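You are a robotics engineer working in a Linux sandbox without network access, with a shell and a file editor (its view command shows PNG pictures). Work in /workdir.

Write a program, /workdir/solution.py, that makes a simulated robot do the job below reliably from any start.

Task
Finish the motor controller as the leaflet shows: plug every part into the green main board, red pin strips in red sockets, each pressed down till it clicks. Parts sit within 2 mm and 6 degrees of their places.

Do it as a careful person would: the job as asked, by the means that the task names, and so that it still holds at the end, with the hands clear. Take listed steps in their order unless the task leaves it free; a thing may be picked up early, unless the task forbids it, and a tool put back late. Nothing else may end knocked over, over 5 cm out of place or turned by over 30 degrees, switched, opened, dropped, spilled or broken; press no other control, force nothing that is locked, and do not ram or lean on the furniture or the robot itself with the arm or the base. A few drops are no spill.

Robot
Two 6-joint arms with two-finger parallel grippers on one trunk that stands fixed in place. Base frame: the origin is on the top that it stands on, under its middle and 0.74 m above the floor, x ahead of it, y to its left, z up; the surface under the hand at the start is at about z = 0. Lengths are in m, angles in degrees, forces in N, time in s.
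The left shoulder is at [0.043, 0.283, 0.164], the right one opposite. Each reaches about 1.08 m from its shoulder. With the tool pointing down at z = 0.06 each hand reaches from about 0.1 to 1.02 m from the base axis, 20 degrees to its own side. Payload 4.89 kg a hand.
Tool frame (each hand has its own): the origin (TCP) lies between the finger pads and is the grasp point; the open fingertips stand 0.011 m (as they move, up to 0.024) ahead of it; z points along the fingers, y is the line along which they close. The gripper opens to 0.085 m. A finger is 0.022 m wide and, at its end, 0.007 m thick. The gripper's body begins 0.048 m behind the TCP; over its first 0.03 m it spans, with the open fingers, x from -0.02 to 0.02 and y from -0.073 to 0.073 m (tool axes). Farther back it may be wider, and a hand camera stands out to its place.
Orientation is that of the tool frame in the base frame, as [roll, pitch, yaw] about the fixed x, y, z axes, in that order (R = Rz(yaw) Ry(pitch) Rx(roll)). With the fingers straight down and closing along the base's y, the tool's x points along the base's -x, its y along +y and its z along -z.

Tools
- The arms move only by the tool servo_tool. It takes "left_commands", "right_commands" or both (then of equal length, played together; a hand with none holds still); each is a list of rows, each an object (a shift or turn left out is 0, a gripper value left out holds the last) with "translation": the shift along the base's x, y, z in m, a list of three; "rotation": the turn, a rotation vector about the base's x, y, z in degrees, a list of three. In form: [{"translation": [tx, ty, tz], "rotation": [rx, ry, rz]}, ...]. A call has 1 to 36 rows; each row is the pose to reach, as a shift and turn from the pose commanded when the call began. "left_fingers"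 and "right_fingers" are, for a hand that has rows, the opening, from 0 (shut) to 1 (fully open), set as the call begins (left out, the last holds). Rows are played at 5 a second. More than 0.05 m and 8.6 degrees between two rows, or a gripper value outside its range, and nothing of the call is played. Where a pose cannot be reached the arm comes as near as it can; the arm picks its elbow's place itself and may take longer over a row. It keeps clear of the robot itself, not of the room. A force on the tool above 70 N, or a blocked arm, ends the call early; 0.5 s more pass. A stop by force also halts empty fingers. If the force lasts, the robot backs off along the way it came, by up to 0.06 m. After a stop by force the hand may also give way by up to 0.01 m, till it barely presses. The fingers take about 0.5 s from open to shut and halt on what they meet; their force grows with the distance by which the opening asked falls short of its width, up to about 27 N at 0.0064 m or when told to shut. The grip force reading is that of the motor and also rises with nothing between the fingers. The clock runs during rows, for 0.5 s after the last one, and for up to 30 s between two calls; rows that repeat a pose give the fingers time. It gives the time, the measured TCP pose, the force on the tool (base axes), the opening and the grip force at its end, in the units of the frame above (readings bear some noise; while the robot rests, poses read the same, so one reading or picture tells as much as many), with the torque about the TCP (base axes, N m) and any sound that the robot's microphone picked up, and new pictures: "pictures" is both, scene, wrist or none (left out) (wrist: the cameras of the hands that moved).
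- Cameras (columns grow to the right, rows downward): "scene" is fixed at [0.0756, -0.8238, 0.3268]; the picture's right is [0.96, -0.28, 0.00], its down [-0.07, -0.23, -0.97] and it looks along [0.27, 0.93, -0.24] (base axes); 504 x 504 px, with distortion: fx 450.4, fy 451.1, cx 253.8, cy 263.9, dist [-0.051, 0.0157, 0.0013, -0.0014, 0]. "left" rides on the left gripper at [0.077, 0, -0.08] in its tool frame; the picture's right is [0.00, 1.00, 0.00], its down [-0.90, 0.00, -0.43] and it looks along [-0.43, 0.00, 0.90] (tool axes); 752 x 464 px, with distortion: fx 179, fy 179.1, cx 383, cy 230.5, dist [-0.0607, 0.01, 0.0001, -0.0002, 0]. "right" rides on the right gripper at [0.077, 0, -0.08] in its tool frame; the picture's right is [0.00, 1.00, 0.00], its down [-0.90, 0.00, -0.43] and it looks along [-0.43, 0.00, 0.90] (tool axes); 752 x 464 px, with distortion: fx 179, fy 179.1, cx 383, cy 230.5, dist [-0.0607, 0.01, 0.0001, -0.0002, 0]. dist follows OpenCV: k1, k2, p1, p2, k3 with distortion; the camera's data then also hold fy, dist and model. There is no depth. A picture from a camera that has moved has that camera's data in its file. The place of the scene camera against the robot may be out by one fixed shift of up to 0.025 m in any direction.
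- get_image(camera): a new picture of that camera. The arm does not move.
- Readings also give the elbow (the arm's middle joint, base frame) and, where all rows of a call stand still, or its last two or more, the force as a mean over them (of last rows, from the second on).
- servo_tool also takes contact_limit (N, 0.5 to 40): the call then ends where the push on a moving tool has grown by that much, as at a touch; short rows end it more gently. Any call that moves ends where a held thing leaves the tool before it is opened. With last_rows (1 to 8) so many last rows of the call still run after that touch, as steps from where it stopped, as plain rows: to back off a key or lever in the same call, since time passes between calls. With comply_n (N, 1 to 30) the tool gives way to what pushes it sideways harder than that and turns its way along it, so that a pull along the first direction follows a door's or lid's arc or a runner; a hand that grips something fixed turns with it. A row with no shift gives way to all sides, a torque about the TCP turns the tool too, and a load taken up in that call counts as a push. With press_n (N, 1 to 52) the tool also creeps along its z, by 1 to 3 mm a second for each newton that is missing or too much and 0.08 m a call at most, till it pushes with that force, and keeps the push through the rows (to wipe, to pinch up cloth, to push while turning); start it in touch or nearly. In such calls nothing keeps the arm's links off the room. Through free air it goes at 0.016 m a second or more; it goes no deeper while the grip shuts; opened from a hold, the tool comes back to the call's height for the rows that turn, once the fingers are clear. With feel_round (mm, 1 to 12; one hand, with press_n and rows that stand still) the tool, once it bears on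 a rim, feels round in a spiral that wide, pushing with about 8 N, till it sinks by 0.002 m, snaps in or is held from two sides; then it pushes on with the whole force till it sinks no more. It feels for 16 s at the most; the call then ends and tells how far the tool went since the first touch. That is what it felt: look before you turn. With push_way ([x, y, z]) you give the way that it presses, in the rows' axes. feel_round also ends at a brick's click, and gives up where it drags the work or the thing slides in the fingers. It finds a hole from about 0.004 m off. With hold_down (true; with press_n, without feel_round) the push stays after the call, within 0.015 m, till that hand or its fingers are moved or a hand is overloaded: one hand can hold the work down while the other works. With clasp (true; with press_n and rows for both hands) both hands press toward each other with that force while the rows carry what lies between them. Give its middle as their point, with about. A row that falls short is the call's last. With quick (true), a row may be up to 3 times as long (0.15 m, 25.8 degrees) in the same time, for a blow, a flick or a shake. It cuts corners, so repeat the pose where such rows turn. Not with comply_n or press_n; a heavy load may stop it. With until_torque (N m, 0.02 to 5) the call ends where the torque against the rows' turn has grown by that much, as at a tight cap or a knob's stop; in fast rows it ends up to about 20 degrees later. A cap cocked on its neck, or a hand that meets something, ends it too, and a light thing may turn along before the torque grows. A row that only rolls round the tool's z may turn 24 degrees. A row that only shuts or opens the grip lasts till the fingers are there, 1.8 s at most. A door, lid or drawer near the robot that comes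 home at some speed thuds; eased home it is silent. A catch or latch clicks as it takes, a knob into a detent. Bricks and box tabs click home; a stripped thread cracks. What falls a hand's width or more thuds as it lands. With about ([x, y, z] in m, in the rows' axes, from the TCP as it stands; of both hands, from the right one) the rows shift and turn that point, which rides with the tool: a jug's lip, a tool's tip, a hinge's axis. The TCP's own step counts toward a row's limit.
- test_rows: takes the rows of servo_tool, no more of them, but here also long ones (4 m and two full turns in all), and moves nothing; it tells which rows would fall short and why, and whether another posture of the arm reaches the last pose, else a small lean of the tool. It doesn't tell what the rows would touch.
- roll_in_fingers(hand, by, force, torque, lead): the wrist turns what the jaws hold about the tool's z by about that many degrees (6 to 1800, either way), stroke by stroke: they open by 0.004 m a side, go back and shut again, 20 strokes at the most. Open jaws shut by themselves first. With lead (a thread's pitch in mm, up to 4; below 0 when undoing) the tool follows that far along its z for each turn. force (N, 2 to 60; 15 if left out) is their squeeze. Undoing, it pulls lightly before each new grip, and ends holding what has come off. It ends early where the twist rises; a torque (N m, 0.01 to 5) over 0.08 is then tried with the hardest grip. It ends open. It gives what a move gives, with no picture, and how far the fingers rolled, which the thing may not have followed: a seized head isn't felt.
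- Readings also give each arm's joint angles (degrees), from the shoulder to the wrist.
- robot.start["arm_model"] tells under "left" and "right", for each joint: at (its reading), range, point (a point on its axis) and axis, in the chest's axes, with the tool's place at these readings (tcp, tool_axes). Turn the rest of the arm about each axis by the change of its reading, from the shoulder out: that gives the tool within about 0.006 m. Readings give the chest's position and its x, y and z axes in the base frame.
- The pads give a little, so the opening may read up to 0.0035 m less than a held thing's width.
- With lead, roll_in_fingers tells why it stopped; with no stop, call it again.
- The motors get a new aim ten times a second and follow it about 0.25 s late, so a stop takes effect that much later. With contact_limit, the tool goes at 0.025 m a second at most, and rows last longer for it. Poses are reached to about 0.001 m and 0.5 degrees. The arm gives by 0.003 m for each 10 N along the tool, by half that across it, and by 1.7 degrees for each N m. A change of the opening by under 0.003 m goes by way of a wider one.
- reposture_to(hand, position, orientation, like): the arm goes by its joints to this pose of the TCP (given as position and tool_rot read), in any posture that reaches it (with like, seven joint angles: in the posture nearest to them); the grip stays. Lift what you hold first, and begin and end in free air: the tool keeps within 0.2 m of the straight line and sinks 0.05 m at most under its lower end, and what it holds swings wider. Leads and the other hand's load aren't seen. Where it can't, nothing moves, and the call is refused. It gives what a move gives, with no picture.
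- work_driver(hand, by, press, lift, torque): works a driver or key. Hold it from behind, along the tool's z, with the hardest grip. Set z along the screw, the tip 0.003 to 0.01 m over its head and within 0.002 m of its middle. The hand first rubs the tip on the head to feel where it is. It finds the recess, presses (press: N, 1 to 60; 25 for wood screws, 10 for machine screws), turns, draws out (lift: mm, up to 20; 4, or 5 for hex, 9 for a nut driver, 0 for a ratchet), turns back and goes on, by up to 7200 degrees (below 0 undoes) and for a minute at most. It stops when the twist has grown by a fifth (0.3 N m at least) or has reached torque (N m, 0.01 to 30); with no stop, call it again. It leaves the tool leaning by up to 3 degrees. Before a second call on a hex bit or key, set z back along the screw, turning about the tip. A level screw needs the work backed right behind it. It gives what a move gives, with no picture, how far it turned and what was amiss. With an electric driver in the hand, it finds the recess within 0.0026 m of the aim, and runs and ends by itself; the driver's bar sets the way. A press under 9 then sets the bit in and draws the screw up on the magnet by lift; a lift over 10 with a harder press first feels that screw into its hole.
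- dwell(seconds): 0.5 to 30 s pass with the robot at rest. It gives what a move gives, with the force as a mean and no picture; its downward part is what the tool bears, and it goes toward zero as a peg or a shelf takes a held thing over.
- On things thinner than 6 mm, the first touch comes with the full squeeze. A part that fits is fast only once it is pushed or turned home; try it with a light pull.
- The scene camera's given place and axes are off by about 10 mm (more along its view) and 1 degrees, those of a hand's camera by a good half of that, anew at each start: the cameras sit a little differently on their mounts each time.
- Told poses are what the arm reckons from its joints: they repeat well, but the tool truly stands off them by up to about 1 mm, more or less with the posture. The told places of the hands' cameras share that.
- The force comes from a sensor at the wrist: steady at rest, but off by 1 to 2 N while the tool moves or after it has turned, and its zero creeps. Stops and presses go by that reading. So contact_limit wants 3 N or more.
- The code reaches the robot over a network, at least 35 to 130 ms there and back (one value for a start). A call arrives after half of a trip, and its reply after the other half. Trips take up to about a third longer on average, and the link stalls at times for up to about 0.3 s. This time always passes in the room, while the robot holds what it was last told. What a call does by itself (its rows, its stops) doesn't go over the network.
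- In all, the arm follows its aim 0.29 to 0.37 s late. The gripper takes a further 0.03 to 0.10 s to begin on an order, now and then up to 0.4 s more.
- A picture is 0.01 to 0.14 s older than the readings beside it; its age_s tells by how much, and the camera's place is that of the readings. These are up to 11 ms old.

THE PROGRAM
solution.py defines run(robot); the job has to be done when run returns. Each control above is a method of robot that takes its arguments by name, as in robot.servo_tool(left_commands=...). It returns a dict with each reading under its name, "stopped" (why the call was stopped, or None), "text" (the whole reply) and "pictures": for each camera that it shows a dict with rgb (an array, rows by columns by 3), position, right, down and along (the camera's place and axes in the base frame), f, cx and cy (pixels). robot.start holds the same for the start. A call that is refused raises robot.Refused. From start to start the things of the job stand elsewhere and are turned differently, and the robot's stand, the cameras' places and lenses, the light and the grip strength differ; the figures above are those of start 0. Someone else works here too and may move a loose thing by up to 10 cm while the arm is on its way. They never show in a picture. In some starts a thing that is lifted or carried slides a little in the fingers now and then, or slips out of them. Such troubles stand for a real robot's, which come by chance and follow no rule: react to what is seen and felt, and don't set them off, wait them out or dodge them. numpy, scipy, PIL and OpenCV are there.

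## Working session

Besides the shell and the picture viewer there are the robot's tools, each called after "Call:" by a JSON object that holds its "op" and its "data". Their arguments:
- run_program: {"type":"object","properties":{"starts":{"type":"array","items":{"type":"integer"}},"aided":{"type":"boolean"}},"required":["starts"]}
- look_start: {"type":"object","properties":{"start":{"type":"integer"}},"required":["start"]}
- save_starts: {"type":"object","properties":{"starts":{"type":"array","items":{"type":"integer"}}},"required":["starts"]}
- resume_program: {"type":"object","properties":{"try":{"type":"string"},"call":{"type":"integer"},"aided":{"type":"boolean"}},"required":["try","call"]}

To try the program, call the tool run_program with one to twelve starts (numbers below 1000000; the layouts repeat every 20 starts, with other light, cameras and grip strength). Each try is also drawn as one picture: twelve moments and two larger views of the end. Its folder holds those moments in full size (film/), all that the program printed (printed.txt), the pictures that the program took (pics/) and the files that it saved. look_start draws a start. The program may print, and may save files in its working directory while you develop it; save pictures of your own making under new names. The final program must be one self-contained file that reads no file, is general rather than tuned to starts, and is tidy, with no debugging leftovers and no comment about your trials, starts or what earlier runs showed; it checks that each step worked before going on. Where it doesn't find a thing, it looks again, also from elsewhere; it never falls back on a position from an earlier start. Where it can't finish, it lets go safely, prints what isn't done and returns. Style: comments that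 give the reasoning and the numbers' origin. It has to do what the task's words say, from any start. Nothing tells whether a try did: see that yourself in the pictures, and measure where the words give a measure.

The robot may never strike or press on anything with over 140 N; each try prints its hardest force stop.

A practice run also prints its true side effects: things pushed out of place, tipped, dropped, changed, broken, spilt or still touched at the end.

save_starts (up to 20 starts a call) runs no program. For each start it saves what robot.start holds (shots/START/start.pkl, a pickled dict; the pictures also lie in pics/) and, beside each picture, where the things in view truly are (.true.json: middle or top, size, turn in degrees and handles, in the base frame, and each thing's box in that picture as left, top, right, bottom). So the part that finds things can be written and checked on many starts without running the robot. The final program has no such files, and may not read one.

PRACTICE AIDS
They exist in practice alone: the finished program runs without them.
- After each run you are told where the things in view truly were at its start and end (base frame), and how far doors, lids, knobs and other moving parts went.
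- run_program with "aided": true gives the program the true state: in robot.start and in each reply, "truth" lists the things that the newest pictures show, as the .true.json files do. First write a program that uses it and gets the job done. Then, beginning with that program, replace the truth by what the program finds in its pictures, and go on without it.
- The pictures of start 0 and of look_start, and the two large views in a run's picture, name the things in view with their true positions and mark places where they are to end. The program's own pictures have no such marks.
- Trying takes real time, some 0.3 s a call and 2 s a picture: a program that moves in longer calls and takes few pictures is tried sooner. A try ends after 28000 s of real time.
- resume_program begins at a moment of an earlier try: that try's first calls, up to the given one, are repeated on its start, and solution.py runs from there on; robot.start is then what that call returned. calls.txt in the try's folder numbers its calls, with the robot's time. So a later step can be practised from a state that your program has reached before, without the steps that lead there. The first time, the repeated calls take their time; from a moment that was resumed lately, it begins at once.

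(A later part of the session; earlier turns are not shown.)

```bash
cd /workdir; cat src/20_vision.py src/30_scene.py
```

```text
# ------------------------------------------------------------------ pictures

# Colours are compared as brightness and two colour differences. Glare and shade
# change mainly the brightness, so that counts for less.
TINT = np.array([[0.2, 0.2, 0.2], [0.8, -0.8, 0.0], [-0.4, -0.4, 0.8]], np.float32) / 255
PAINT_TINTS = np.array(list(PAINTS.values()), np.float32) @ TINT.T
BLUR = 0.6               # px, the cameras' usual softness
LIGHT = (0.4, 1.1)       # how much darker or brighter than its paint a thing may look, glare aside
SHADE = (0.2, 1.1)       # the same between the fingers
SIDE_LIGHT = 0.55        # the light comes from above; upright faces get this much of it
RAYS = 3                 # rays along each side of a pixel when a shape is drawn


def blurred(image, sigma):
    return cv2.GaussianBlur(image, (0, 0), sigma, borderType=cv2.BORDER_REPLICATE).reshape(image.shape)


@dataclass
class Camera:
    """What the program learns about a hand's camera."""
    mount: np.ndarray = field(default_factory=pose)               # its true pose in its told one
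    gain: np.ndarray = field(default_factory=lambda: np.ones(3))  # undoes the colour cast


class View:
    """One picture, with the hands (shape, pose) that may hide things in it."""

    def __init__(self, picture, camera, hands):
        self.rgb, self.camera, self.hands = picture["rgb"], camera, hands
        axes = np.array([picture["right"], picture["down"], picture["along"]]).T
        self.told = pose(np.array(picture["position"]) * 1000, Rotation.from_matrix(axes).as_matrix())
        self.focal = np.array([picture["f"], picture.get("fy", picture["f"])])
        self.centre = np.array([picture["cx"], picture["cy"]])
        self.lens = picture.get("dist", np.zeros(5))
        self.size = np.array(self.rgb.shape[1::-1])

    @property
    def pose(self):
        return self.told @ self.camera.mount

    @cached_property
    def free(self):
        """1 where no hand is in the way."""
        free = Window(self, (0, 0), self.size, 1).draw(self.hands)[1] < 0
        return cv2.erode(free.astype(np.uint8), np.ones((7, 7)))

    def masked(self, thing):
        """The same view, with one more thing in the way."""
        view = copy.copy(self)
        view.hands = self.hands + [thing]
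        return view

    def distance(self, point):
        """From the camera to the point; infinite if the picture doesn't show it."""
        u, v = spot = self.pixels(point).astype(int)
        shown = (spot > 10).all() and (spot < self.size - 10).all() and self.free[v, u]
        return np.linalg.norm(point - self.pose[:3, 3]) if shown else np.inf

    def radial(self, r2):
        k1, k2, _, _, k3 = self.lens
        return 1 + r2 * (k1 + r2 * (k2 + r2 * k3))

    def tangential(self, flat):
        p = np.array([self.lens[3], self.lens[2]])
        return 2 * flat * (flat @ p)[..., None] + p * (flat ** 2).sum(-1, keepdims=True)

    def lens_pixels(self, points):
        """Pixels of points given in the camera's frame."""
        flat = points[..., :2] / np.maximum(points[..., 2:], 1.0)
        r2 = (flat ** 2).sum(-1, keepdims=True)
        flat = flat / np.sqrt(np.maximum(r2 / 25, 1))     # far outside, the lens formula no longer holds
        return (flat * self.radial(np.minimum(r2, 9)) + self.tangential(flat)) * self.focal + self.centre

    def pixels(self, points):
        return self.lens_pixels(apply(inv(self.pose), points))

    def rays(self, pixels):
        """Directions in the camera's frame, with z = 1."""
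        true = np.linspace(0, 3, 300)
        stretch = self.radial(true ** 2)
        seen = (pixels - self.centre) / self.focal
        seen = seen - self.tangential(seen)
        flat = seen / np.interp(np.linalg.norm(seen, axis=-1), np.maximum.accumulate(true * stretch), stretch)[..., None]
        return np.concatenate([flat, np.ones_like(flat[..., :1])], -1).astype(np.float32)

    def on_level(self, pixels, height):
        """Where the pixels' rays meet a level plane."""
        T = self.pose
        rays = self.rays(pixels) @ T[:3, :3].T
        return T[:3, 3] + rays * (height - T[2, 3]) / np.minimum(rays[..., 2:], -1e-3)

    def tints(self, rgb):
        return (rgb * self.camera.gain).astype(np.float32) @ TINT.T


class Window:
    """A rectangle of a picture into which shapes are drawn by casting rays."""

    def __init__(self, view, low, high, fine):
        self.view, self.fine = view, fine
        self.low = np.clip(np.floor(low), 0, view.size - 4).astype(int)
        self.high = np.clip(np.ceil(high), self.low + 4, view.size).astype(int)
        self.width, self.height = self.high - self.low
        self.area = np.s_[self.low[1]:self.high[1], self.low[0]:self.high[0]]
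        v, u = np.mgrid[:self.height * fine, :self.width * fine]
        # The rays stand on a skewed grid, so that upright edges are resolved finer than their spacing.
        du, dv = (v % fine + 0.5) / fine, 1 - (u % fine + 0.5) / fine
        self.rays = view.rays(np.stack([u + du, v + dv], -1) / fine - 0.5 + self.low)
        self.pixel = (v // fine) * self.width + u // fine

    def draw(self, things):
        """Per ray the depth and the face (3 * paint + its normal's axis, or -1) of the nearest thing."""
        depth = np.full(self.pixel.shape, np.inf, np.float32)
        face = np.full(self.pixel.shape, -1)
        for shape, T in things:
            M = inv(self.view.pose) @ T
            spots = (self.view.lens_pixels(apply(M, shape.corners)) - self.low + 0.5) * self.fine
            slack = 1 + 0.06 * np.ptp(spots, axis=1).max(1, keepdims=True)      # the lens bends long edges
            starts = np.clip(spots.min(1) - slack, 0, depth.shape[::-1]).astype(int)
            ends = np.clip(spots.max(1) + slack, 0, depth.shape[::-1]).astype(int)
            shown = np.flatnonzero((ends > starts).all(1))
            if not len(shown):
                continue
            eye = inv(M)[:3, 3]
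            rays = np.tensordot(M[:3, :3].T.astype(np.float32), self.rays, (1, 2))
            slowness = 1 / np.where(rays == 0, np.float32(1e-9), rays)
            lows = (shape.low - eye).astype(np.float32)[..., None, None]
            highs = (shape.high - eye).astype(np.float32)[..., None, None]
            for i in shown:
                box = np.s_[..., starts[i, 1]:ends[i, 1], starts[i, 0]:ends[i, 0]]
                a, b = lows[i] * slowness[box], highs[i] * slowness[box]
                enter, leave = np.minimum(a, b), np.maximum(a, b)
                if shape.round[i]:
                    flat, middle = rays[box][:2], (lows[i] + highs[i])[:2] / 2
                    norm = (flat ** 2).sum(0) + 1e-12
                    nearest = (flat * middle).sum(0) / norm
                    inside = (highs[i, 0] - middle[0]) ** 2 - ((flat * nearest - middle) ** 2).sum(0)
                    chord = np.sign(inside) * np.sqrt(np.abs(inside) / norm)
                    enter[:2], leave[:2] = nearest - chord, nearest + chord
                near = enter.max(0)
                hit = (near < leave.min(0)) & (near < depth[box]) & (near > 0)
                side = near == enter[1]
                if shape.round[i]:       # of a lying cylinder the lit top counts as one face, the flanks as another
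                    top = np.abs(np.tensordot(T[2, :2], flat * near - middle, 1)) > 0.75 * (highs[i, 0] - middle[0])
                    side = top == (abs(T[2, 1]) > abs(T[2, 0]))
                np.copyto(depth[box], near, where=hit)
                np.copyto(face[box], 3 * shape.paint[i] + np.where(near == enter[2], 2, side), where=hit)
        return depth, face

    def shares(self, face, blur):
        """The faces that show, and the share of each in each pixel."""
        drawn = face >= 0
        faces = np.flatnonzero(np.bincount(face[drawn], minlength=1) + (not drawn.any()))
        slots = self.pixel[drawn] * len(faces) + np.searchsorted(faces, face[drawn])
        count = np.bincount(slots, minlength=self.height * self.width * len(faces))
        return faces, blurred(count.reshape(self.height, self.width, -1).astype(np.float32) / self.fine ** 2, blur)

    def shrunk(self, image):
        return cv2.resize(image.astype(np.float32), (self.width, self.height), interpolation=cv2.INTER_AREA)


def face_tints(faces, T):
    """The colours to expect of a shape's faces."""
    return PAINT_TINTS[faces // 3] * (SIDE_LIGHT + (1 - SIDE_LIGHT) * np.abs(T[2, faces % 3, None])).astype(np.float32)


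class Patch(Window):
    """The piece of a picture round one shape, explained as that shape in front of a background.

    The background is the known things around, each face in a colour of its own, plus a smooth
    field for shade and glare. All colours are solved for, so the light need not be known.
    """

    def __init__(self, view, shape, T, around=(), margin=6, fine=RAYS, light=LIGHT):
        spots = view.pixels(apply(T, shape.corners.reshape(-1, 3)))
        low, high = spots.min(0) - margin, spots.max(0) + margin + 1
        super().__init__(view, low, high, fine)
        self.shape, self.light = shape, light
        self.seen = view.tints(view.rgb[self.area])
        self.level = np.median(self.seen, axis=(0, 1))
        self.mid_rays = self.shrunk(self.rays)
        self.behind, face = self.draw(around)
        self.behind[face // 3 == PAINT["mat"]] = np.inf
        self.ground = np.dstack([self.shares(face, BLUR)[1], self.smooth_fields()])
        depth, face = self.draw([(shape, T)])
        self.usable = blurred(self.shrunk(self.draw(view.hands)[0] < depth), 0.8) < 0.1
        cover = self.shrunk(face >= 0)
        in_frame = ((spots > 0) & (spots < view.size)).all(1).mean()
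        self.shown = in_frame * (cover * self.usable).sum() / (cover.sum() + 1)

    def smooth_fields(self):
        """Tent functions some 12 px apart, too broad to mimic a part."""
        def tents(length):
            count = min(length // 12, 5) + 2
            return np.maximum(0, 1 - np.abs(np.linspace(0, count - 1, length)[:, None] - np.arange(count)))
        fields = tents(self.height)[:, None, :, None] * tents(self.width)[None, :, None, :]
        return fields.reshape(self.height, self.width, -1).astype(np.float32)

    def explain(self, seen, basis, expected, hold):
        """The colours with which the basis images add up to the picture; hold ties them to those expected."""
        usable = weight = self.usable.ravel().astype(np.float32)
        for _ in range(2):
            weighted = basis.T * weight
            gram = weighted @ basis + hold.T[:, :, None] * np.eye(len(hold))
            colours = np.linalg.solve(gram, (weighted @ seen + hold * expected).T[..., None])[..., 0].T.astype(np.float32)
            error = seen - basis @ colours
            size = np.sqrt(1 + (error ** 2).sum(1) / OUTLIER ** 2)
            used, weight = weight, usable / size
        misfit = 2 * OUTLIER ** 2 * usable @ (size - 1) + (hold * (colours - expected) ** 2).sum()
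        return misfit, colours, error, used, gram

    @cached_property
    def empty_misfit(self):
        """The misfit of the background alone."""
        basis = blurred(self.ground, 0.7).reshape(-1, self.ground.shape[-1])
        nothing = np.zeros((basis.shape[1], 3))
        return self.explain(blurred(self.seen, 0.7).reshape(-1, 3) - self.level, basis, nothing, nothing + 0.3)[0]

    def likeness(self, T):
        """The share of what stands out from the background that the shape at T accounts for."""
        return 1 - self.compare(T, 0.7, 0.3)[0] / (self.empty_misfit + 1e-9)

    def compare(self, T, soften=0.0, firm=1.0):
        """The misfit of pose T and the normal equations for a better one.

        soften (px) blurs both sides, which widens the pull; firm is how much the paints' own colours count.
        """
        blur = np.hypot(BLUR, soften)
        depth, face = self.draw([(self.shape, T)])
        face[depth > self.behind + 2] = -1
        faces, shares = self.shares(face, blur)
        n, cover = len(faces), shares.sum(-1, keepdims=True)
        seen, ground = (blurred(self.seen, soften), blurred(self.ground, soften)) if soften else (self.seen, self.ground)
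        basis = np.dstack([shares, (1 - cover) * ground]).reshape(cover.size, -1)
        tints = face_tints(faces, T)
        plain = shares @ tints
        inner = plain * cover ** 3 * self.usable[..., None]
        light = np.clip((inner * seen * cover).sum() / ((inner * plain).sum() + 1e-9), *self.light)
        expected = np.zeros((basis.shape[1], 3))
        glare = (inner * (seen * cover - light * plain))[..., 0].sum() / (inner[..., 0].sum() + 1e-9)
        expected[:n] = light * tints + (0.75 * max(glare, 0), 0, 0) - self.level
        hold = np.full(expected.shape, 0.3)
        hold[:n] += firm * shares[self.usable].sum(0)[:, None] * [0.15, 0.7, 0.7]
        misfit, colours, error, weight, gram = self.explain(seen.reshape(-1, 3) - self.level, basis, expected, hold)

        # How the picture changes with each of the six small steps of the pose.
        M = inv(self.view.pose) @ T
        drawn = face >= 0
        reach = (blurred(self.shrunk(np.where(drawn, depth, 0)), blur + 0.5) + 1e-4 * M[2, 3]) / (
            blurred(self.shrunk(drawn), blur + 0.5) + 1e-4)
        points = apply(inv(M), self.mid_rays * reach[..., None]).reshape(-1, 3)
        front, back = shares @ colours[:n], ground @ colours[n:]
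        slopes = [(np.gradient(cover, axis=a) * back - np.gradient(front, axis=a)).reshape(-1, 3) for a in (1, 0)]
        spacing = np.array([np.diff(self.mid_rays[..., :2], axis=a).mean((0, 1)) for a in (1, 0)])
        along = (M[:2, :3] - self.mid_rays.reshape(-1, 3)[:, :2, None] * M[2, :3]) / reach.reshape(-1, 1, 1)
        flow = np.concatenate([along, np.radians(np.cross(points[:, None], along))], -1)
        change = (np.stack(slopes, -1) @ np.linalg.inv(spacing).T @ flow).astype(np.float32).transpose(1, 0, 2)
        mixed = (basis.T * weight) @ change
        stiffness = sum((c.T * weight) @ c - m.T @ np.linalg.solve(g, m) for c, m, g in zip(change, mixed, gram))
        pull = np.einsum("cpk,pc->k", change, error * weight[:, None])
        self.model = (basis @ colours + self.level).reshape(self.seen.shape)
        return misfit, stiffness, pull


OUTLIER = 0.04           # a colour error beyond this (10 grey levels) counts less and less
NOISE = 0.08             # colour error of a pixel, set high because neighbours share theirs


@dataclass
class Fit:
    pose: np.ndarray
    misfit: float
    sureness: np.ndarray     # inverse covariance of a step from the pose


def refine(patches, T, spread, prior=None, soften=0.0, firm=1.0, rounds=6, frame=None):
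    """Gauss-Newton fit of one pose to patches; spread is the doubt about the prior along its own or a frame's axes."""
    prior = T if prior is None else prior
    axes = np.eye(6) if frame is None else np.kron(np.eye(2), (inv(prior) @ frame)[:3, :3])
    spring = axes / np.square(spread) @ axes.T
    for _ in range(rounds):
        misfit, stiffness, pull = map(sum, zip(*(p.compare(T, soften, firm) for p in patches)))
        sureness = stiffness / NOISE ** 2 + spring
        step = np.linalg.solve(sureness, pull / NOISE ** 2 + spring @ step_between(T, prior))
        T = nudged(T, step / max(1, np.abs(step / [3, 3, 3, 10, 10, 10]).max()))
        if step @ stiffness @ step < NOISE ** 2 * 0.3:
            break
    return Fit(T, misfit, sureness)


# ------------------------------------------------------------------ board, mat and leaflet

BENCH = np.array([[20, -660], [720, 660]])       # corners (x, y) of the area in which things are looked for


def top_view(views, height, cell):
    """The bench from above (rows along x, columns along y), each cell from the nearest free view."""
    points = np.stack(np.meshgrid(*(np.arange(a, b, cell) for a, b in BENCH.T), height, indexing="ij"), -1)[:, :, 0]
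    image, nearest = np.full(points.shape, PAINT_TINTS[PAINT["mat"]]), np.full(points.shape[:2], np.inf)
    for view in views:
        spots = view.pixels(points).astype(np.float32)
        distance = np.linalg.norm(points - view.pose[:3, 3], axis=-1)
        better = (distance < nearest) & (cv2.remap(view.free, spots, None, cv2.INTER_NEAREST) > 0)
        rgb = cv2.remap(blurred(view.rgb, cell / 3), spots, None, cv2.INTER_LINEAR, borderMode=cv2.BORDER_REPLICATE)
        image[better], nearest[better] = view.tints(rgb[better]), distance[better]
    return image


def match_plan(image, cell, shape, yaws, near=None, within=20):
    """Where the shape's plan fits a top view best: x, y and yaw."""
    order = np.argsort(shape.high[:, 2])
    best = (-np.inf,)
    for yaw in yaws:
        T = turn(z=yaw)
        half = np.ceil(np.abs(T[:2, :2]) @ shape.size[:2] / 2 / cell).astype(int)
        plan = np.zeros((*(2 * half + 1) * 4, 4), np.float32)
        for i in order:
            outline = (apply(T, shape.corners[i, [0, 2, 6, 4]])[:, :2] / cell + half) * 4 + 1.5
            cv2.fillConvexPoly(plan, np.rint(outline[:, ::-1]).astype(np.int32), [*PAINT_TINTS[shape.paint[i]].tolist(), 1])
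        plan = cv2.resize(plan, None, fx=0.25, fy=0.25, interpolation=cv2.INTER_AREA)
        plan = plan[..., :3] - plan[..., 3:] * plan[..., :3].sum((0, 1)) / plan[..., 3].sum()
        scores = cv2.matchTemplate(image, plan, cv2.TM_CCORR)
        places = BENCH[0] + (np.indices(scores.shape).reshape(2, -1).T + half) * cell
        scores = scores.ravel() if near is None else np.where((abs(places - near) < within).all(1), scores.ravel(), -np.inf)
        best = max(best, (scores.max(), *places[scores.argmax()], yaw))
    return best[1:]


@dataclass(eq=False)
class Site:
    """One socket of the board."""
    kind: Kind
    place: tuple
    filled: bool = False     # its part stands in it
    done: bool = False       # and was felt to be all the way down

    def solids(self, filled):
        return self.kind.socket.moved(*self.place) + (self.kind.shape.moved(*self.place) if filled else [])


def fit_marks(views, marks, T, spread, least=4):
    """The pose that lays the marks on the pictures, from a guess within a few mm; None if they aren't there."""
    for soften, margin, fine in ((2.0, 10, 1), (1.0, 6, 2), (0.0, 4, RAYS)):
        patches = [Patch(min(views, key=lambda view: view.distance(apply(T, mark.middle))), mark, T, (), margin, fine)
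                   for mark in marks]
        patches = [patch for patch in patches if patch.shown > 0.8]
        if len(patches) < least:
            return None
        T = refine(patches, T, spread, soften=soften, firm=0.03 + soften / 2).pose
    return T if np.median([patch.likeness(T) for patch in patches]) > 0.15 else None


class Board:
    def __init__(self):
        self.sites = [Site(kind, place) for kind in KINDS for place in kind.places]
        self.pose = None

    def landmarks(self, without=None):
        return ([Shape(site.solids(site.filled and site is not without)) for site in self.sites]
                + [Shape(MOTOR_PLUG.moved(*at)) for at in MOTOR_PLUGS])

    def shape(self, without=None):
        return Shape(BOARD_PLATES.solids, *(mark.solids for mark in self.landmarks(without)))

    def seat(self, site):
        return self.pose @ shift(*site.place)

    def search(self, views):
        """The board's rough pose, wherever it lies in these views."""
        image = top_view(views, SOCKET_TOP - 8, 5)
        # Each cell votes for or against green, whatever its brightness; one that no view shows abstains.
        greenness = -(image @ np.float32([0, 1, 0.7])) / (image[..., 0] + 0.05)
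        votes = np.clip(greenness / 0.1 - 1, -1, 1) * (image != PAINT_TINTS[PAINT["mat"]]).any(-1)
        outline = Shape(block("mat", (210, 154), (0, 1)), block("green", (180, 124), (1, 2)))
        contrast = PAINT_TINTS[PAINT["green"]] - PAINT_TINTS[PAINT["mat"]]
        *near, yaw = match_plan(votes[..., None] * contrast, 5, outline, range(0, 180, 3))
        # The green oblong gives the yaw but for a half turn; the sockets, seen without the green, settle that.
        image = top_view(views, SOCKET_TOP, 2.5)
        yaws = np.add.outer([yaw, yaw + 180], row(5, 1.5)).ravel()
        x, y, yaw = match_plan(image - blurred(image, 3), 2.5, self.shape(), yaws, near)
        return shift(x, y, SOCKET_TOP) @ turn(z=yaw)

    def fit(self, view, T):
        """Its pose near T, given that it lies level on the mat."""
        level = shift(*T[:2, 3], SOCKET_TOP) @ turn(z=heading(T))
        return fit_marks([view], self.landmarks(), level, (10, 10, 0.5, 0.1, 0.1, 5), 3)


def search_mat(views):
    """The mat lies across the bench, either way round; the hue of its holders tells its rough pose."""
    image = top_view(views, 22, 4) * np.float32([0, 1, 1])
    x, y, yaw = match_plan(image - blurred(image, 5), 4, MAT, np.add.outer([-90, 90], row(21, 1.5)).ravel())
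    return shift(x, y) @ turn(z=yaw)


def fit_mat(views, T):
    return fit_marks(views, HOLDERS, T, (10, 10, 0.01, 0.001, 0.001, 3))


def find_leaflet(views, mat):
    """The leaflet stands behind the mat, facing the robot; its foot is where wood gives way to paper."""
    edge = Shape(block("wood", (16, 460), (-1, 0)), block("paper", (8, 420), (0, 1), (4, 0)))
    image = top_view(views, 2, 2) * np.float32([0.5, 1, 1])
    x, y, yaw = match_plan(image, 2, edge, row(21, 1), mat[:2, 3] + (245, 0), (65, 160))
    return shift(x, y) @ turn(z=yaw) @ turn(y=-LEAFLET_SLOPE)


def calibrate(camera, sightings):
    """Finds the camera's mount from the board's pose in views from several sides; returns the board's pose."""
    seen = [(view.told, inv(view.pose) @ T) for view, T in sightings]
    first = sightings[0][1]

    def errors(x):
        mount, board = nudged(pose(), x[:6]), nudged(first, x[6:])
        # Told places are off by about 0.5 mm from posture to posture; mounts by some 6 mm and 0.5 degrees.
        rows = [step_between(board, told @ mount @ M) / np.repeat([0.5, 0.1], 3) for told, M in seen]
        return np.r_[np.ravel(rows), x[:6] / np.repeat([6, 0.5], 3), (board[2, 3] - SOCKET_TOP) / 0.4]

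    solution = least_squares(errors, np.zeros(12), loss="soft_l1", f_scale=2)
    camera.mount = nudged(pose(), solution.x[:6])
    camera.res = solution.fun
    return nudged(first, solution.x[6:])


def balance_brightness(view):
    """Sets the camera's gain roughly: mat and table, which fill most of the picture, are of middling brightness."""
    view.camera.gain = np.full(3, 128 / max(np.median(view.rgb[view.free > 0]), 1))
    return view


def balance_colours(camera, views, things):
    """Sets the camera's gain so that the mat has its own colour."""
    mat = [view.rgb[(Window(view, (0, 0), view.size, 1).draw(things)[1] // 3 == PAINT["mat"]) & (view.free > 0)]
           for view in views if view.camera is camera]
    camera.gain = PAINTS["mat"] / np.median(np.vstack(mat), axis=0)
```

```bash
cd /workdir; cat src/35_parts.py src/40_arms.py
```

```text
# ------------------------------------------------------------------ loose parts

GROUNDS = [3 * PAINT[name] + 2 for name in ("wood", "mat", "plate", "green")]     # faces that parts may lie on
PART_HEIGHT = 7          # of a loose part's middle above the ground, roughly
ODD = 0.07               # colour difference from the ground beyond grain and soft shadows


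class Sight:
    """A view beside what it would show without the loose parts: each pixel's nearest known colour."""

    def __init__(self, view, things):
        self.view, self.things = view, things
        face = Window(view, (0, 0), view.size, 1).draw(things)[1]
        rgb = blurred(view.rgb, 0.8).astype(np.float32)
        green = (face == 3 * PAINT["green"] + 2) & (view.free > 0)
        if green.any():      # The board is glossy; what is brighter than the rest of it and wider than a part is glare.
            board = cv2.morphologyEx(green.astype(np.uint8), cv2.MORPH_CLOSE, np.ones((31, 31)))[..., None]
            broad = cv2.morphologyEx(cv2.medianBlur(view.rgb, 9), cv2.MORPH_OPEN, np.ones((23, 23)))
            rgb = np.maximum(rgb - board * np.maximum(broad - np.percentile(rgb[green], 30, axis=0), 0), 0.3 * rgb)
        self.seen = seen = view.tints(rgb)
        self.bare = seen.copy()
        self.odd = np.where((face >= 0) & (view.free > 0), np.float32(9), np.float32(0))
        for number in np.unique(face[face >= 0]):
            region = (face == number).astype(np.uint8)
            near = np.nonzero(cv2.dilate(region, np.ones((5, 5))))
            inner = cv2.erode(region, np.ones((5, 5)))[1::4, 1::4, None].astype(np.float32)
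            if number in GROUNDS and inner.sum() > 30:
                tint, light, trust = self.ground(inner)[near], (0.85, 1.0), 1.0
            else:
                tint, light, trust = PAINT_TINTS[number // 3], (0.25, 1.5), 0.6
            gain = np.clip((seen[near] * tint).sum(-1) / (tint * tint).sum(-1), *light)
            gap = trust * (seen[near] - gain[:, None] * tint)
            size = np.linalg.norm(gap, axis=1)
            self.bare[near] = np.where((size < self.odd[near])[:, None], seen[near] - gap, self.bare[near])
            self.odd[near] = np.minimum(self.odd[near], size)

    def ground(self, region):
        """A broad face's own colour: its local mean, with less and less regard to what differs from it."""
        small = self.seen[1::4, 1::4]
        usual = ground = np.median(small[region[..., 0] > 0], axis=0)
        for width in (18, 10, 7):
            weight = region / (1 + ((small - ground) ** 2).sum(-1, keepdims=True) / 0.04 ** 2) ** 2
            ground = (blurred(weight * small, width) + 1e-4 * usual) / (blurred(weight, width) + 1e-4)
        return cv2.resize(ground, self.seen.shape[1::-1])

    @cached_property
    def blobs(self):
        """Place and steepness of the ray for each odd area, or for each piece of one too big for a part."""
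        mask = cv2.morphologyEx((self.odd > ODD).astype(np.uint8), cv2.MORPH_CLOSE, np.ones((3, 3)))
        labels = cv2.connectedComponents(cv2.morphologyEx(mask, cv2.MORPH_OPEN, np.ones((4, 4))))[1]
        blobs = []
        for v, u in ndimage.value_indices(labels, ignore_value=0).values():
            spots = np.c_[u, v]
            height = ground_height(self.things, self.view.on_level(spots.mean(0), SOCKET_TOP)) + PART_HEIGHT
            place, *sides = self.view.on_level(spots.mean(0) + [[0, 0], [1, 0], [0, 1]], height)
            ray = self.view.pose[:3, 3] - place
            steep = ray[2] / np.linalg.norm(ray)
            area = len(spots) * np.linalg.norm(np.cross(*(sides - place))) * steep
            # A fuse shows 45 square mm at the least, the processor board 800 at the most.
            if 45 < area < 4000 and steep > 0.6:
                blobs.append((place, steep))
                if area > 900:
                    along = spots @ np.linalg.eigh(np.cov(spots.T))[1][:, 1]
                    for piece in np.array_split(spots[np.argsort(along)], int(area / 450)):
                        blobs.append((self.view.on_level(piece.mean(0), height), steep))
        return blobs

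    def spot(self, place):
        """Where this view shows what another has at the place; they differ if it lies higher than supposed."""
        nearest = min((at for at, _ in self.blobs), key=lambda at: span(at, place), default=place)
        return nearest if span(nearest, place) < 20 else place


def ground_height(things, place):
    """The height of the highest broad face under a place."""
    heights = [0.0]
    for shape, T in things:
        at = apply(inv(T), place)[:2]
        under = (shape.low[:, :2] < at).all(1) & (at < shape.high[:, :2]).all(1) & np.isin(3 * shape.paint + 2, GROUNDS)
        heights += list(shape.high[under, 2] + T[2, 3])
    return max(heights)


def crossing(views, points):
    """The point nearest to the rays from each view through its point."""
    across, eyes = [], []
    for view, point in zip(views, points):
        ray = point - view.pose[:3, 3]
        across.append(np.eye(3) - np.outer(ray, ray) / (ray @ ray) * 0.999)
        eyes.append(across[-1] @ point)
    return np.linalg.solve(sum(across), sum(eyes))


@dataclass(eq=False)
class Hint:
    """A place at which something seems to lie."""
    place: np.ndarray
    odds: np.ndarray         # how well each kind suits it

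    def promise(self, kind):
        own = self.odds[KINDS.index(kind)]
        return own * (max(own, 0) / self.odds.max()) ** 8


@dataclass(eq=False)
class Lump:
    """A part that lies loose."""
    kind: Kind
    pose: np.ndarray
    likeness: float = 1.0

    @property
    def place(self):
        return apply(self.pose, self.kind.shape.middle)

    def enters(self, seat):
        """Whether its pins are in that socket already; if it has clicked in, a pull would lift the board."""
        T = inv(seat) @ self.pose
        return span(T[:3, 3], (0, 0)) < 2.2 and abs(T[2, 3]) < 4 and lean(T) < 15 and (
            abs(heading(T)) < 20 or PAINT["rose"] not in self.kind.shape.paint)


class Album:
    """Small pictures of every kind of part from all sides, to tell roughly what lies somewhere and how."""
    CELL, SIDE, COUNT = 2.0, 26, 200     # mm a cell; cells that span the longest part; sides about 14 degrees apart

    def __init__(self):
        i = np.arange(self.COUNT)
        self.turns = [turn(x=x) @ turn(z=z) for x, z in zip(np.degrees(np.arccos(1 - (2 * i + 1) / self.COUNT)), 137.508 * i)]
        middle, far = (self.SIDE - 1) / 2, 170
        blank = dict(rgb=np.zeros((self.SIDE, self.SIDE, 3)), position=(0, 0, -far / 1000), right=(1, 0, 0),
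                     down=(0, 1, 0), along=(0, 0, 1), f=far / self.CELL, cx=middle, cy=middle)
        window = Window(View(blank, Camera(), ()), (0, 0), (self.SIDE, self.SIDE), RAYS)
        pictures, covers = [], []
        for kind in KINDS:
            for R in self.turns:
                faces, shares = window.shares(window.draw([(kind.shape, R @ shift(*-kind.shape.middle))])[1], 0.7)
                lit = np.where(faces % 3 == np.abs(R[2, :3]).argmax(), np.float32(1), np.float32(SIDE_LIGHT))
                pictures.append((shares * lit @ PAINT_TINTS[faces // 3]).ravel())
                covers.append(shares.sum(-1).ravel())
        self.covers, self.pictures = np.array(covers), np.array(pictures)
        self.covered = self.pictures * self.covers.repeat(3, 1)
        self.power = (self.pictures ** 2).sum(1, keepdims=True)

    def match(self, sight, place, play):
        """Tries all pictures in all turns within so many cells of a place.

        Returns by how much each (kind, try) lessens the squared colour error, and what gives a try's pose.
        """
        facing = shift(*place) @ turn(*swing(UP, place - sight.view.pose[:3, 3]))
        planes = [facing @ turn(z=z) for z in range(0, 360, 15)]
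        cells = row(self.SIDE + 2 * play, self.CELL)
        flat = np.stack(np.meshgrid(cells, cells, 0), -1)[:, :, 0]
        spots = sight.view.pixels(np.vstack([apply(plane, flat) for plane in planes])).astype(np.float32)
        seen, bare = (blurred(cv2.remap(image, spots, None, cv2.INTER_LINEAR, borderMode=cv2.BORDER_REPLICATE), 0.5)
                      for image in (sight.seen, sight.bare))
        # Most of what is merely darker than the ground is taken for shadow.
        bare *= 0.35 + 0.65 * np.clip((seen * bare).sum(-1) / ((bare * bare).sum(-1) + 1e-6), 0.5, 1)[..., None]
        tries = list(itertools.product(range(len(planes)), range(2 * play + 1), range(2 * play + 1)))

        def crops(image):
            return np.array([image[k * len(cells) + v:][:self.SIDE, u:u + self.SIDE].ravel() for k, v, u in tries]).T

        # With a part the place shows light * picture + (1 - cover) * bare; the light is solved for.
        common = self.pictures @ crops(seen - bare) + self.covered @ crops(bare)
        light = np.clip(common / self.power, 0.65, 1.4)
        gains = (light * (2 * common - light * self.power) - 2 * self.covers @ crops(((seen - bare) * bare).sum(-1))
                 - self.covers ** 2 @ crops((bare ** 2).sum(-1)))

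        def pose_of(kind, number):
            k, v, u = tries[number % len(tries)]
            return (planes[k] @ shift((u - play) * self.CELL, (v - play) * self.CELL)
                    @ self.turns[number // len(tries)] @ shift(*-kind.shape.middle))

        return gains.reshape(len(KINDS), -1), pose_of

    def hints(self, sights, wanted):
        """What seems to lie at wanted places, each thing as the clearest look shows it; the clearest first."""
        found = [(Hint(place, self.match(sight, place, 1)[0].max(1)), steep)
                 for sight in sights for place, steep in sight.blobs if wanted(place)]
        hints = []
        for hint, steep in sorted(found, key=lambda pair: -pair[0].odds.max() * pair[1] ** 2):
            if hint.odds.max() > 0.03 and all(span(hint.place, other.place) > 12 for other in hints):
                hints.append(hint)
        return hints

    def guesses(self, sights, place, things, wanted):
        """The likeliest kinds and poses of what lies near a place, the wanted kind among them."""
        matches = [(sight.view, *self.match(sight, sight.spot(place), 3)) for sight in sights]
        odds = np.array([gains.max(1) / max(gains.max(), 0.03) for _, gains, _ in matches])
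        out = []
        for k in {*np.argsort(-odds.sum(0))[:2], *odds.argmax(1), KINDS.index(wanted)}:
            kind, middle = KINDS[k], KINDS[k].shape.middle
            pair = [matches[i] for i in np.argsort(-odds[:, k])[:2]]
            centre = crossing([view for view, _, _ in pair],
                              [apply(pose_of(kind, gains[k].argmax()), middle) for _, gains, pose_of in pair])
            poses = []
            for view, gains, pose_of in pair:
                enough = len(poses) + 5 + 2 * (kind is wanted)
                best = np.argpartition(-gains[k], 300)[:300]
                for number in best[np.argsort(-gains[k, best])]:
                    T = pose_of(kind, number)
                    if len(poses) < enough and all(np.trace(T[:3, :3].T @ other[:3, :3]) < 2.6 for other in poses):
                        poses.append(T)
                        # Along its ray, a guess lies where the views agree or where it rests on the ground.
                        at = apply(T, middle)
                        ray = (at - view.pose[:3, 3]) / (at[2] - view.pose[2, 3])
                        rises = [ground_height(things, at) - kind.shape.foot(T), centre[2] - at[2]]
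                        out += [(kind, shift(*ray * rise) @ T) for rise in rises[:1 + (3 < rises[1] - rises[0] < 40)]]
        return out

    def identify(self, sights, place, things, wanted):
        """What lies near a place and exactly how, from close views."""
        guesses = self.guesses(sights, place, things, wanted)
        for soften, fine, rounds, keep in ((1.2, 1, 3, 8), (0.7, 2, 5, 2), (0.3, RAYS, 5, 1)):
            # All guesses are judged on the same pixels.
            frame = Shape([(0, corner, corner, False) for kind, T in guesses for corner in apply(T, kind.shape.hull)])
            patches = [Patch(sight.view, frame, pose(), things, 3, fine) for sight in sights]
            fits = []
            for kind, T in guesses:
                for patch in patches:
                    patch.shape = kind.shape
                fits.append((kind, refine(patches, T, (6, 6, 6, 30, 30, 30), soften=soften, firm=0.3, rounds=rounds)))
            fits.sort(key=lambda fit: fit[1].misfit)
            guesses = [(kind, fit.pose) for kind, fit in fits[:keep]]
            if keep > 1:
                guesses += [(kind, flat) for kind, T in guesses[:keep // 2]
                            for flat in itertools.islice(resting(kind, T, things, 35), 1)]
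            if keep == 2:
                guesses += [(guesses[0][0], twin) for twin in twins(*guesses[0])]
        kind, T = guesses[0]
        likeness = np.median([Patch(sight.view, kind.shape, T, things).likeness(T) for sight in sights])
        return Lump(kind, settled(kind, T, things), likeness)


def resting(kind, T, things, within):
    """The poses, within an angle of T, in which the part lies flat on the ground; the steadiest first."""
    middle = apply(T, kind.shape.middle)
    for side in kind.shape.sides @ T[:3, :3].T:
        if -side[2] > np.cos(np.radians(within)):
            flat = shift(*middle) @ turn(*swing(side, -UP)) @ shift(*-middle) @ T
            yield shift(z=ground_height(things, middle) - kind.shape.foot(flat)) @ flat


def settled(kind, T, things):
    """A pose that nearly has the part lie flat on the ground, made exact."""
    return next((flat for flat in resting(kind, T, things, 8) if abs(apply(flat - T, kind.shape.middle)[2]) < 2), T)


def locate(view, kind, guess, things, frame, spread, light=LIGHT):
    """A part's pose near a guess, from one view, and its likeness there."""
    T = guess
    for soften, margin, fine in ((1.5, 10, 1), (0.3, 5, RAYS)):
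        patch = Patch(view, kind.shape, T, things, margin, fine, light)
        T = refine([patch], T, spread, guess, soften, 0.03 + soften / 5, frame=frame).pose
    return T, patch.likeness(T)


def drift(view, kind, guess, seen, steady):
    """How far a part's middle is from the guess. One view hardly tells distance, so it's taken to be none along steady."""
    was, now = (apply(T, kind.shape.middle) for T in (guess, seen))
    ray = now - view.pose[:3, 3]
    return now - was - ray * ((now - was) @ steady) / (ray @ steady)


def colours_at(view, points):
    spots = view.pixels(points).astype(np.float32)
    return view.tints(cv2.remap(view.rgb, spots, None, cv2.INTER_LINEAR))


def pin_yaw(shows, behind):
    """How far the buzzer's two pins are turned from its x, from side views (view, its pose); None if they don't show.

    The pins are two thin streaks that the view of what is behind them lacks; their spacing depends on the yaw.
    """
    yaws, across = np.arange(-90, 90), row(201, 0.1)
    scores = np.zeros(len(yaws))
    for view, T in shows:
        x, y, _ = apply(inv(T), view.pose[:3, 3])
        facing = np.degrees(np.arctan2(y, x))
        strip = apply(T @ turn(z=facing), np.stack(np.meshgrid(0, across, np.linspace(-4.3, -2.3, 9)), -1)[:, 0])
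        profile = colours_at(view, strip) - colours_at(behind, strip)
        streaks = np.linalg.norm(np.median(profile - ndimage.median_filter(profile, (35, 1, 1)), axis=1), axis=1)
        angles = np.radians(yaws - facing)[:, None]
        pins = np.max([np.exp(-(across - r * np.sin(angles) / (1 - r * np.cos(angles) / np.hypot(x, y))) ** 2 / 0.3)
                       for r in row(2, 7.6)], axis=0)
        pins /= np.linalg.norm(pins, axis=1, keepdims=True)
        slid = np.array([np.roll(streaks, step) for step in range(-25, 26)])     # the grip is known to 2.5 mm
        scores += (pins @ slid.T).max(1) / (np.linalg.norm(streaks) + 1e-9)
    return yaws[scores.argmax()] if scores.max() > 0.58 * len(shows) else None       # mere grain correlates by 0.5


def hole_yaw(shows):
    """0 or 180, by whether the terminal block's grey wire holes show on the side that faces the camera."""
    view, T = shows[len(shows) // 2]
    side = np.sign(apply(inv(T), view.pose[:3, 3])[1])
    face = np.stack(np.meshgrid(row(40, 0.3), 6.5 * side, np.linspace(6.5, 13, 20)), -1)[0]
    orange = np.linalg.norm(colours_at(view, apply(T, face))[..., 1:], axis=-1)
    holes = (orange < 0.5 * np.percentile(orange, 80)).mean() > 0.12     # they make up a third of that band
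    return 0 if holes == (side < 0) else 180


def twins(kind, T):
    """The other poses in which the part's body fills the same room: half a turn away, or rolled if it is round."""
    shape = kind.shape
    body = shift(*np.average(shape.low + shape.high, 0, np.prod(shape.high - shape.low, 1)) / 2)
    rolls = range(0, 180, 30) if shape.round[0] else (0, 180)
    return [T @ body @ turn(x=flip) @ turn(z=roll) @ inv(body) for flip, roll in grid((0, 180), rolls)[1:]]
# ------------------------------------------------------------------ arms

ROW_SHIFT, ROW_TURN, ROW_COUNT = 48, 7.8, 36     # just within servo_tool's limits
FULL_OPENING = 85
WRIST = 242              # from the TCP back to the last two joints
CARRY = 68               # a seated relay, the tallest thing on the mat, ends 10 mm lower
CAMERA = (77, 0, -80)    # in the tool frame
TOUCH = 4                # N, safely above the force sensor's drift in motion
GIVE = 0.36              # mm that the arm yields to each newton


class Trouble(Exception):
    """A step didn't work out; whoever catches this looks again and starts anew."""


@dataclass
class Load:
    """A part in a hand."""
    kind: Kind
    pose: np.ndarray         # in the tool frame
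    width: float             # the opening with which it was gripped
    inspected: bool = False


class Arm:
    def __init__(self, side, start):
        self.side, self.sign = side, 1 if side == "left" else -1
        self.shoulder = np.add(start["chest position"], start["arm_model"][side]["point"][0]) * 1000
        self.rest = tool_down(480, 380 * self.sign, 440)     # high above all that the other arm does
        self.camera, self.load = Camera(), None
        self.blind = False       # whether its pictures are too washed out to be of use
        self.read(start)
        self.aim = self.pose     # the commanded pose, to which rows refer

    def read(self, reply):
        axes = Rotation.from_euler("xyz", reply[self.side + "_tool_rot"], degrees=True).as_matrix()
        self.pose = pose(np.array(reply[self.side + "_position"]) * 1000, axes)
        self.opening = float(np.clip(reply[self.side + "_opening"] * 1000, 0, FULL_OPENING))
        self.force = np.array(reply[self.side + "_force"])

    def bearing(self, T):
        """Which way the arm points; its wrist lies 127 mm beside its plane."""
        x, y, _ = T[:3, 3] - WRIST * T[:3, 2] - self.shoulder
        return np.degrees(np.arctan2(y, x) + self.sign * np.arcsin(min(1, 127 / np.hypot(x, y))))

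    def reaches(self, T, spare):
        """Whether the arm can take this pose in its usual posture, clear of itself and the table, with so many mm to spare."""
        sideways = turn(z=self.bearing(T))[:3, 1]
        link = np.cross(T[:3, 2], sideways)      # along the 100 mm between the first two wrist joints
        if np.linalg.norm(link) < 0.5:           # near the pose in which two wrist axes line up
            return False
        link /= np.linalg.norm(link)
        wrist = T[:3, 3] - WRIST * T[:3, 2]
        joint = wrist - 100 * link
        stretch = np.linalg.norm(np.cross(joint - self.shoulder, sideways))
        return (160 + spare < stretch < 795 - spare and span(wrist, self.shoulder) > 232 + spare and joint[2] > 105 + spare
                and T[:3, 0] @ link < np.cos(np.radians(7 + spare / 2)))     # the last joint lacks 10 degrees of a full turn

    def coordinates(self, T):
        """Place, tilt and yaw, the yaw within the half turn to either side that the last joint allows."""
        tilted = turn(*swing(-UP, T[:3, 2]))
        x, y, _ = np.cross(T[:3, 2], turn(z=self.bearing(T))[:3, 1]) @ tilted[:3, :3]
        middle = np.degrees(np.arctan2(y, x))
        return np.r_[T[:3, 3], swing(-UP, T[:3, 2])[:2], middle + wrap(heading(inv(tilted) @ T @ DOWN) - middle)]

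    def raised(self, T):
        """The pose, lifted till hand and load pass over everything on the mat."""
        foot = min(hand_shape(30).foot(T), self.load.kind.shape.foot(T @ self.load.pose) if self.load else np.inf)
        return shift(z=max(0, CARRY - foot)) @ T

    def path(self, way):
        """One pose for each row on the way from the first of these poses through the others."""
        marks = [self.coordinates(T) for T in way]
        out = []
        for a, b in zip(marks, marks[1:]):
            def between(share):
                q = a + share * (b - a)
                return shift(*q[:3]) @ turn(*q[3:5]) @ turn(z=q[5]) @ DOWN

            eighths = [between(share) for share in np.linspace(0, 1, 9)]
            rows = 8 * np.max([np.divide(apart(A, B), (ROW_SHIFT, ROW_TURN)) for A, B in zip(eighths, eighths[1:])])
            out += map(between, np.linspace(0, 1, int(rows) + 2)[1:])
        return out

    def rows(self, poses):
        return {self.side + "_commands": [
            dict(translation=((T - self.aim)[:3, 3] / 1000).tolist(), rotation=turn_between(self.aim, T).tolist())
            for T in poses]}


class Rig:
    """Both arms, and the calls that move them."""

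    def __init__(self, robot):
        self.robot = robot
        self.arms = [Arm(side, robot.start) for side in ("left", "right")]
        self.clicked = False     # whether a click was heard since this was last reset
        self.popped = False      # the same for the pop with which a part comes loose
        self.last_held = None    # where a hand last had a part

    def other(self, arm):
        return self.arms[arm is self.arms[0]]

    def looker(self, y):
        """The arm that looks at things on this side: the near one, unless its camera is of no use."""
        near = self.arms[int(y < 0)]
        return self.other(near) if near.blind else near

    def play(self, pieces, opening, options):
        """One call. Returns whether it ended early; raises Trouble unless that was asked for or is harmless."""
        call = dict(options)
        for arm, poses in pieces.items():
            call.update(arm.rows(poses))
            if opening is not None:
                call[arm.side + "_fingers"] = float(np.clip(opening / FULL_OPENING, 0, 1))
        try:
            reply = self.robot.servo_tool(**call)
        except self.robot.Refused as refusal:
            raise Trouble(f"a move was refused: {refusal}") from refusal
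        text, stopped = reply["text"], bool(reply["stopped"])
        heard = " ".join(line for line in text.splitlines() if line.startswith("heard"))
        self.clicked |= "snap" in heard or "click" in heard
        self.popped |= "pop" in heard
        for arm in self.arms:
            arm.read(reply)
        for arm, poses in pieces.items():
            # A pose is reached with some scatter, so the reading only trims the commanded pose unless it is far off.
            astray = stopped or np.max(np.divide(apart(poses[-1], arm.pose), (1.2, 0.9))) > 1
            arm.aim = arm.pose if astray else nudged(poses[-1], 0.25 * step_between(poses[-1], arm.pose))
        for arm in filter(lambda arm: arm.load, self.arms):
            self.last_held = arm.pose[:3, 3]
            if arm.opening < 1.5:
                name, arm.load = arm.load.kind.name, None
                raise Trouble(f"the {name} slipped out of the fingers")
        if "out of reach" in text:
            raise Trouble("a pose was out of reach")
        if stopped and not options and "left the tool" not in text:
            raise Trouble(f"the arm was stopped: {reply['stopped']}")
        return stopped

    def move(self, ways, opening=None, **options):
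        """Moves each arm through its poses; returns whether one of the options ended the move early."""
        paths = {arm: arm.path([arm.aim, *way]) for arm, way in ways.items()}
        count = max(map(len, paths.values())) + 1        # the last pose twice, as the arm follows late
        for first in range(0, count, ROW_COUNT):
            pieces = {arm: (path + path[-1:] * count)[first:min(count, first + ROW_COUNT)] for arm, path in paths.items()}
            if self.play(pieces, opening, options):
                # A plain move goes on from where it was interrupted.
                return bool(options) or self.move(
                    {arm: path[np.argmin([sum(apart(T, arm.aim)) for T in path]):] for arm, path in paths.items()}, opening)
        return False

    def go(self, arm, *way, **how):
        return self.move({arm: way}, **how)

    def grip(self, arm, opening):
        self.go(arm, arm.aim, opening=opening)

    def creep(self, arm, goal):
        """Goes straight on till it touches; a stop takes 0.3 s, so rows of 0.8 mm keep the push within some 8 N."""
        steps = np.linspace(arm.aim[:3, 3], goal[:3, 3], min(int(apart(arm.aim, goal)[0] / 0.8) + 2, ROW_COUNT))
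        self.play({arm: [placed(goal, place) for place in (*steps[1:], steps[-1])]}, None, dict(contact_limit=TOUCH))

    def press(self, arm, force, **feel):
        """Pushes straight down, and takes the push off again so that the hand won't lunge when it lets go."""
        before = arm.force[2]
        stopped = self.play({arm: [arm.aim] * 5}, None, dict(press_n=force, push_way=[0, 0, -1], **feel))
        if not stopped:
            arm.aim = shift(z=-GIVE * max(0, arm.force[2] - before)) @ arm.pose
            self.go(arm, arm.pose)

    def look(self, arm):
        picture = self.robot.get_image(camera=arm.side)["pictures"][arm.side]
        return View(picture, arm.camera, [(hand_shape(a.opening), a.pose) for a in self.arms])
```

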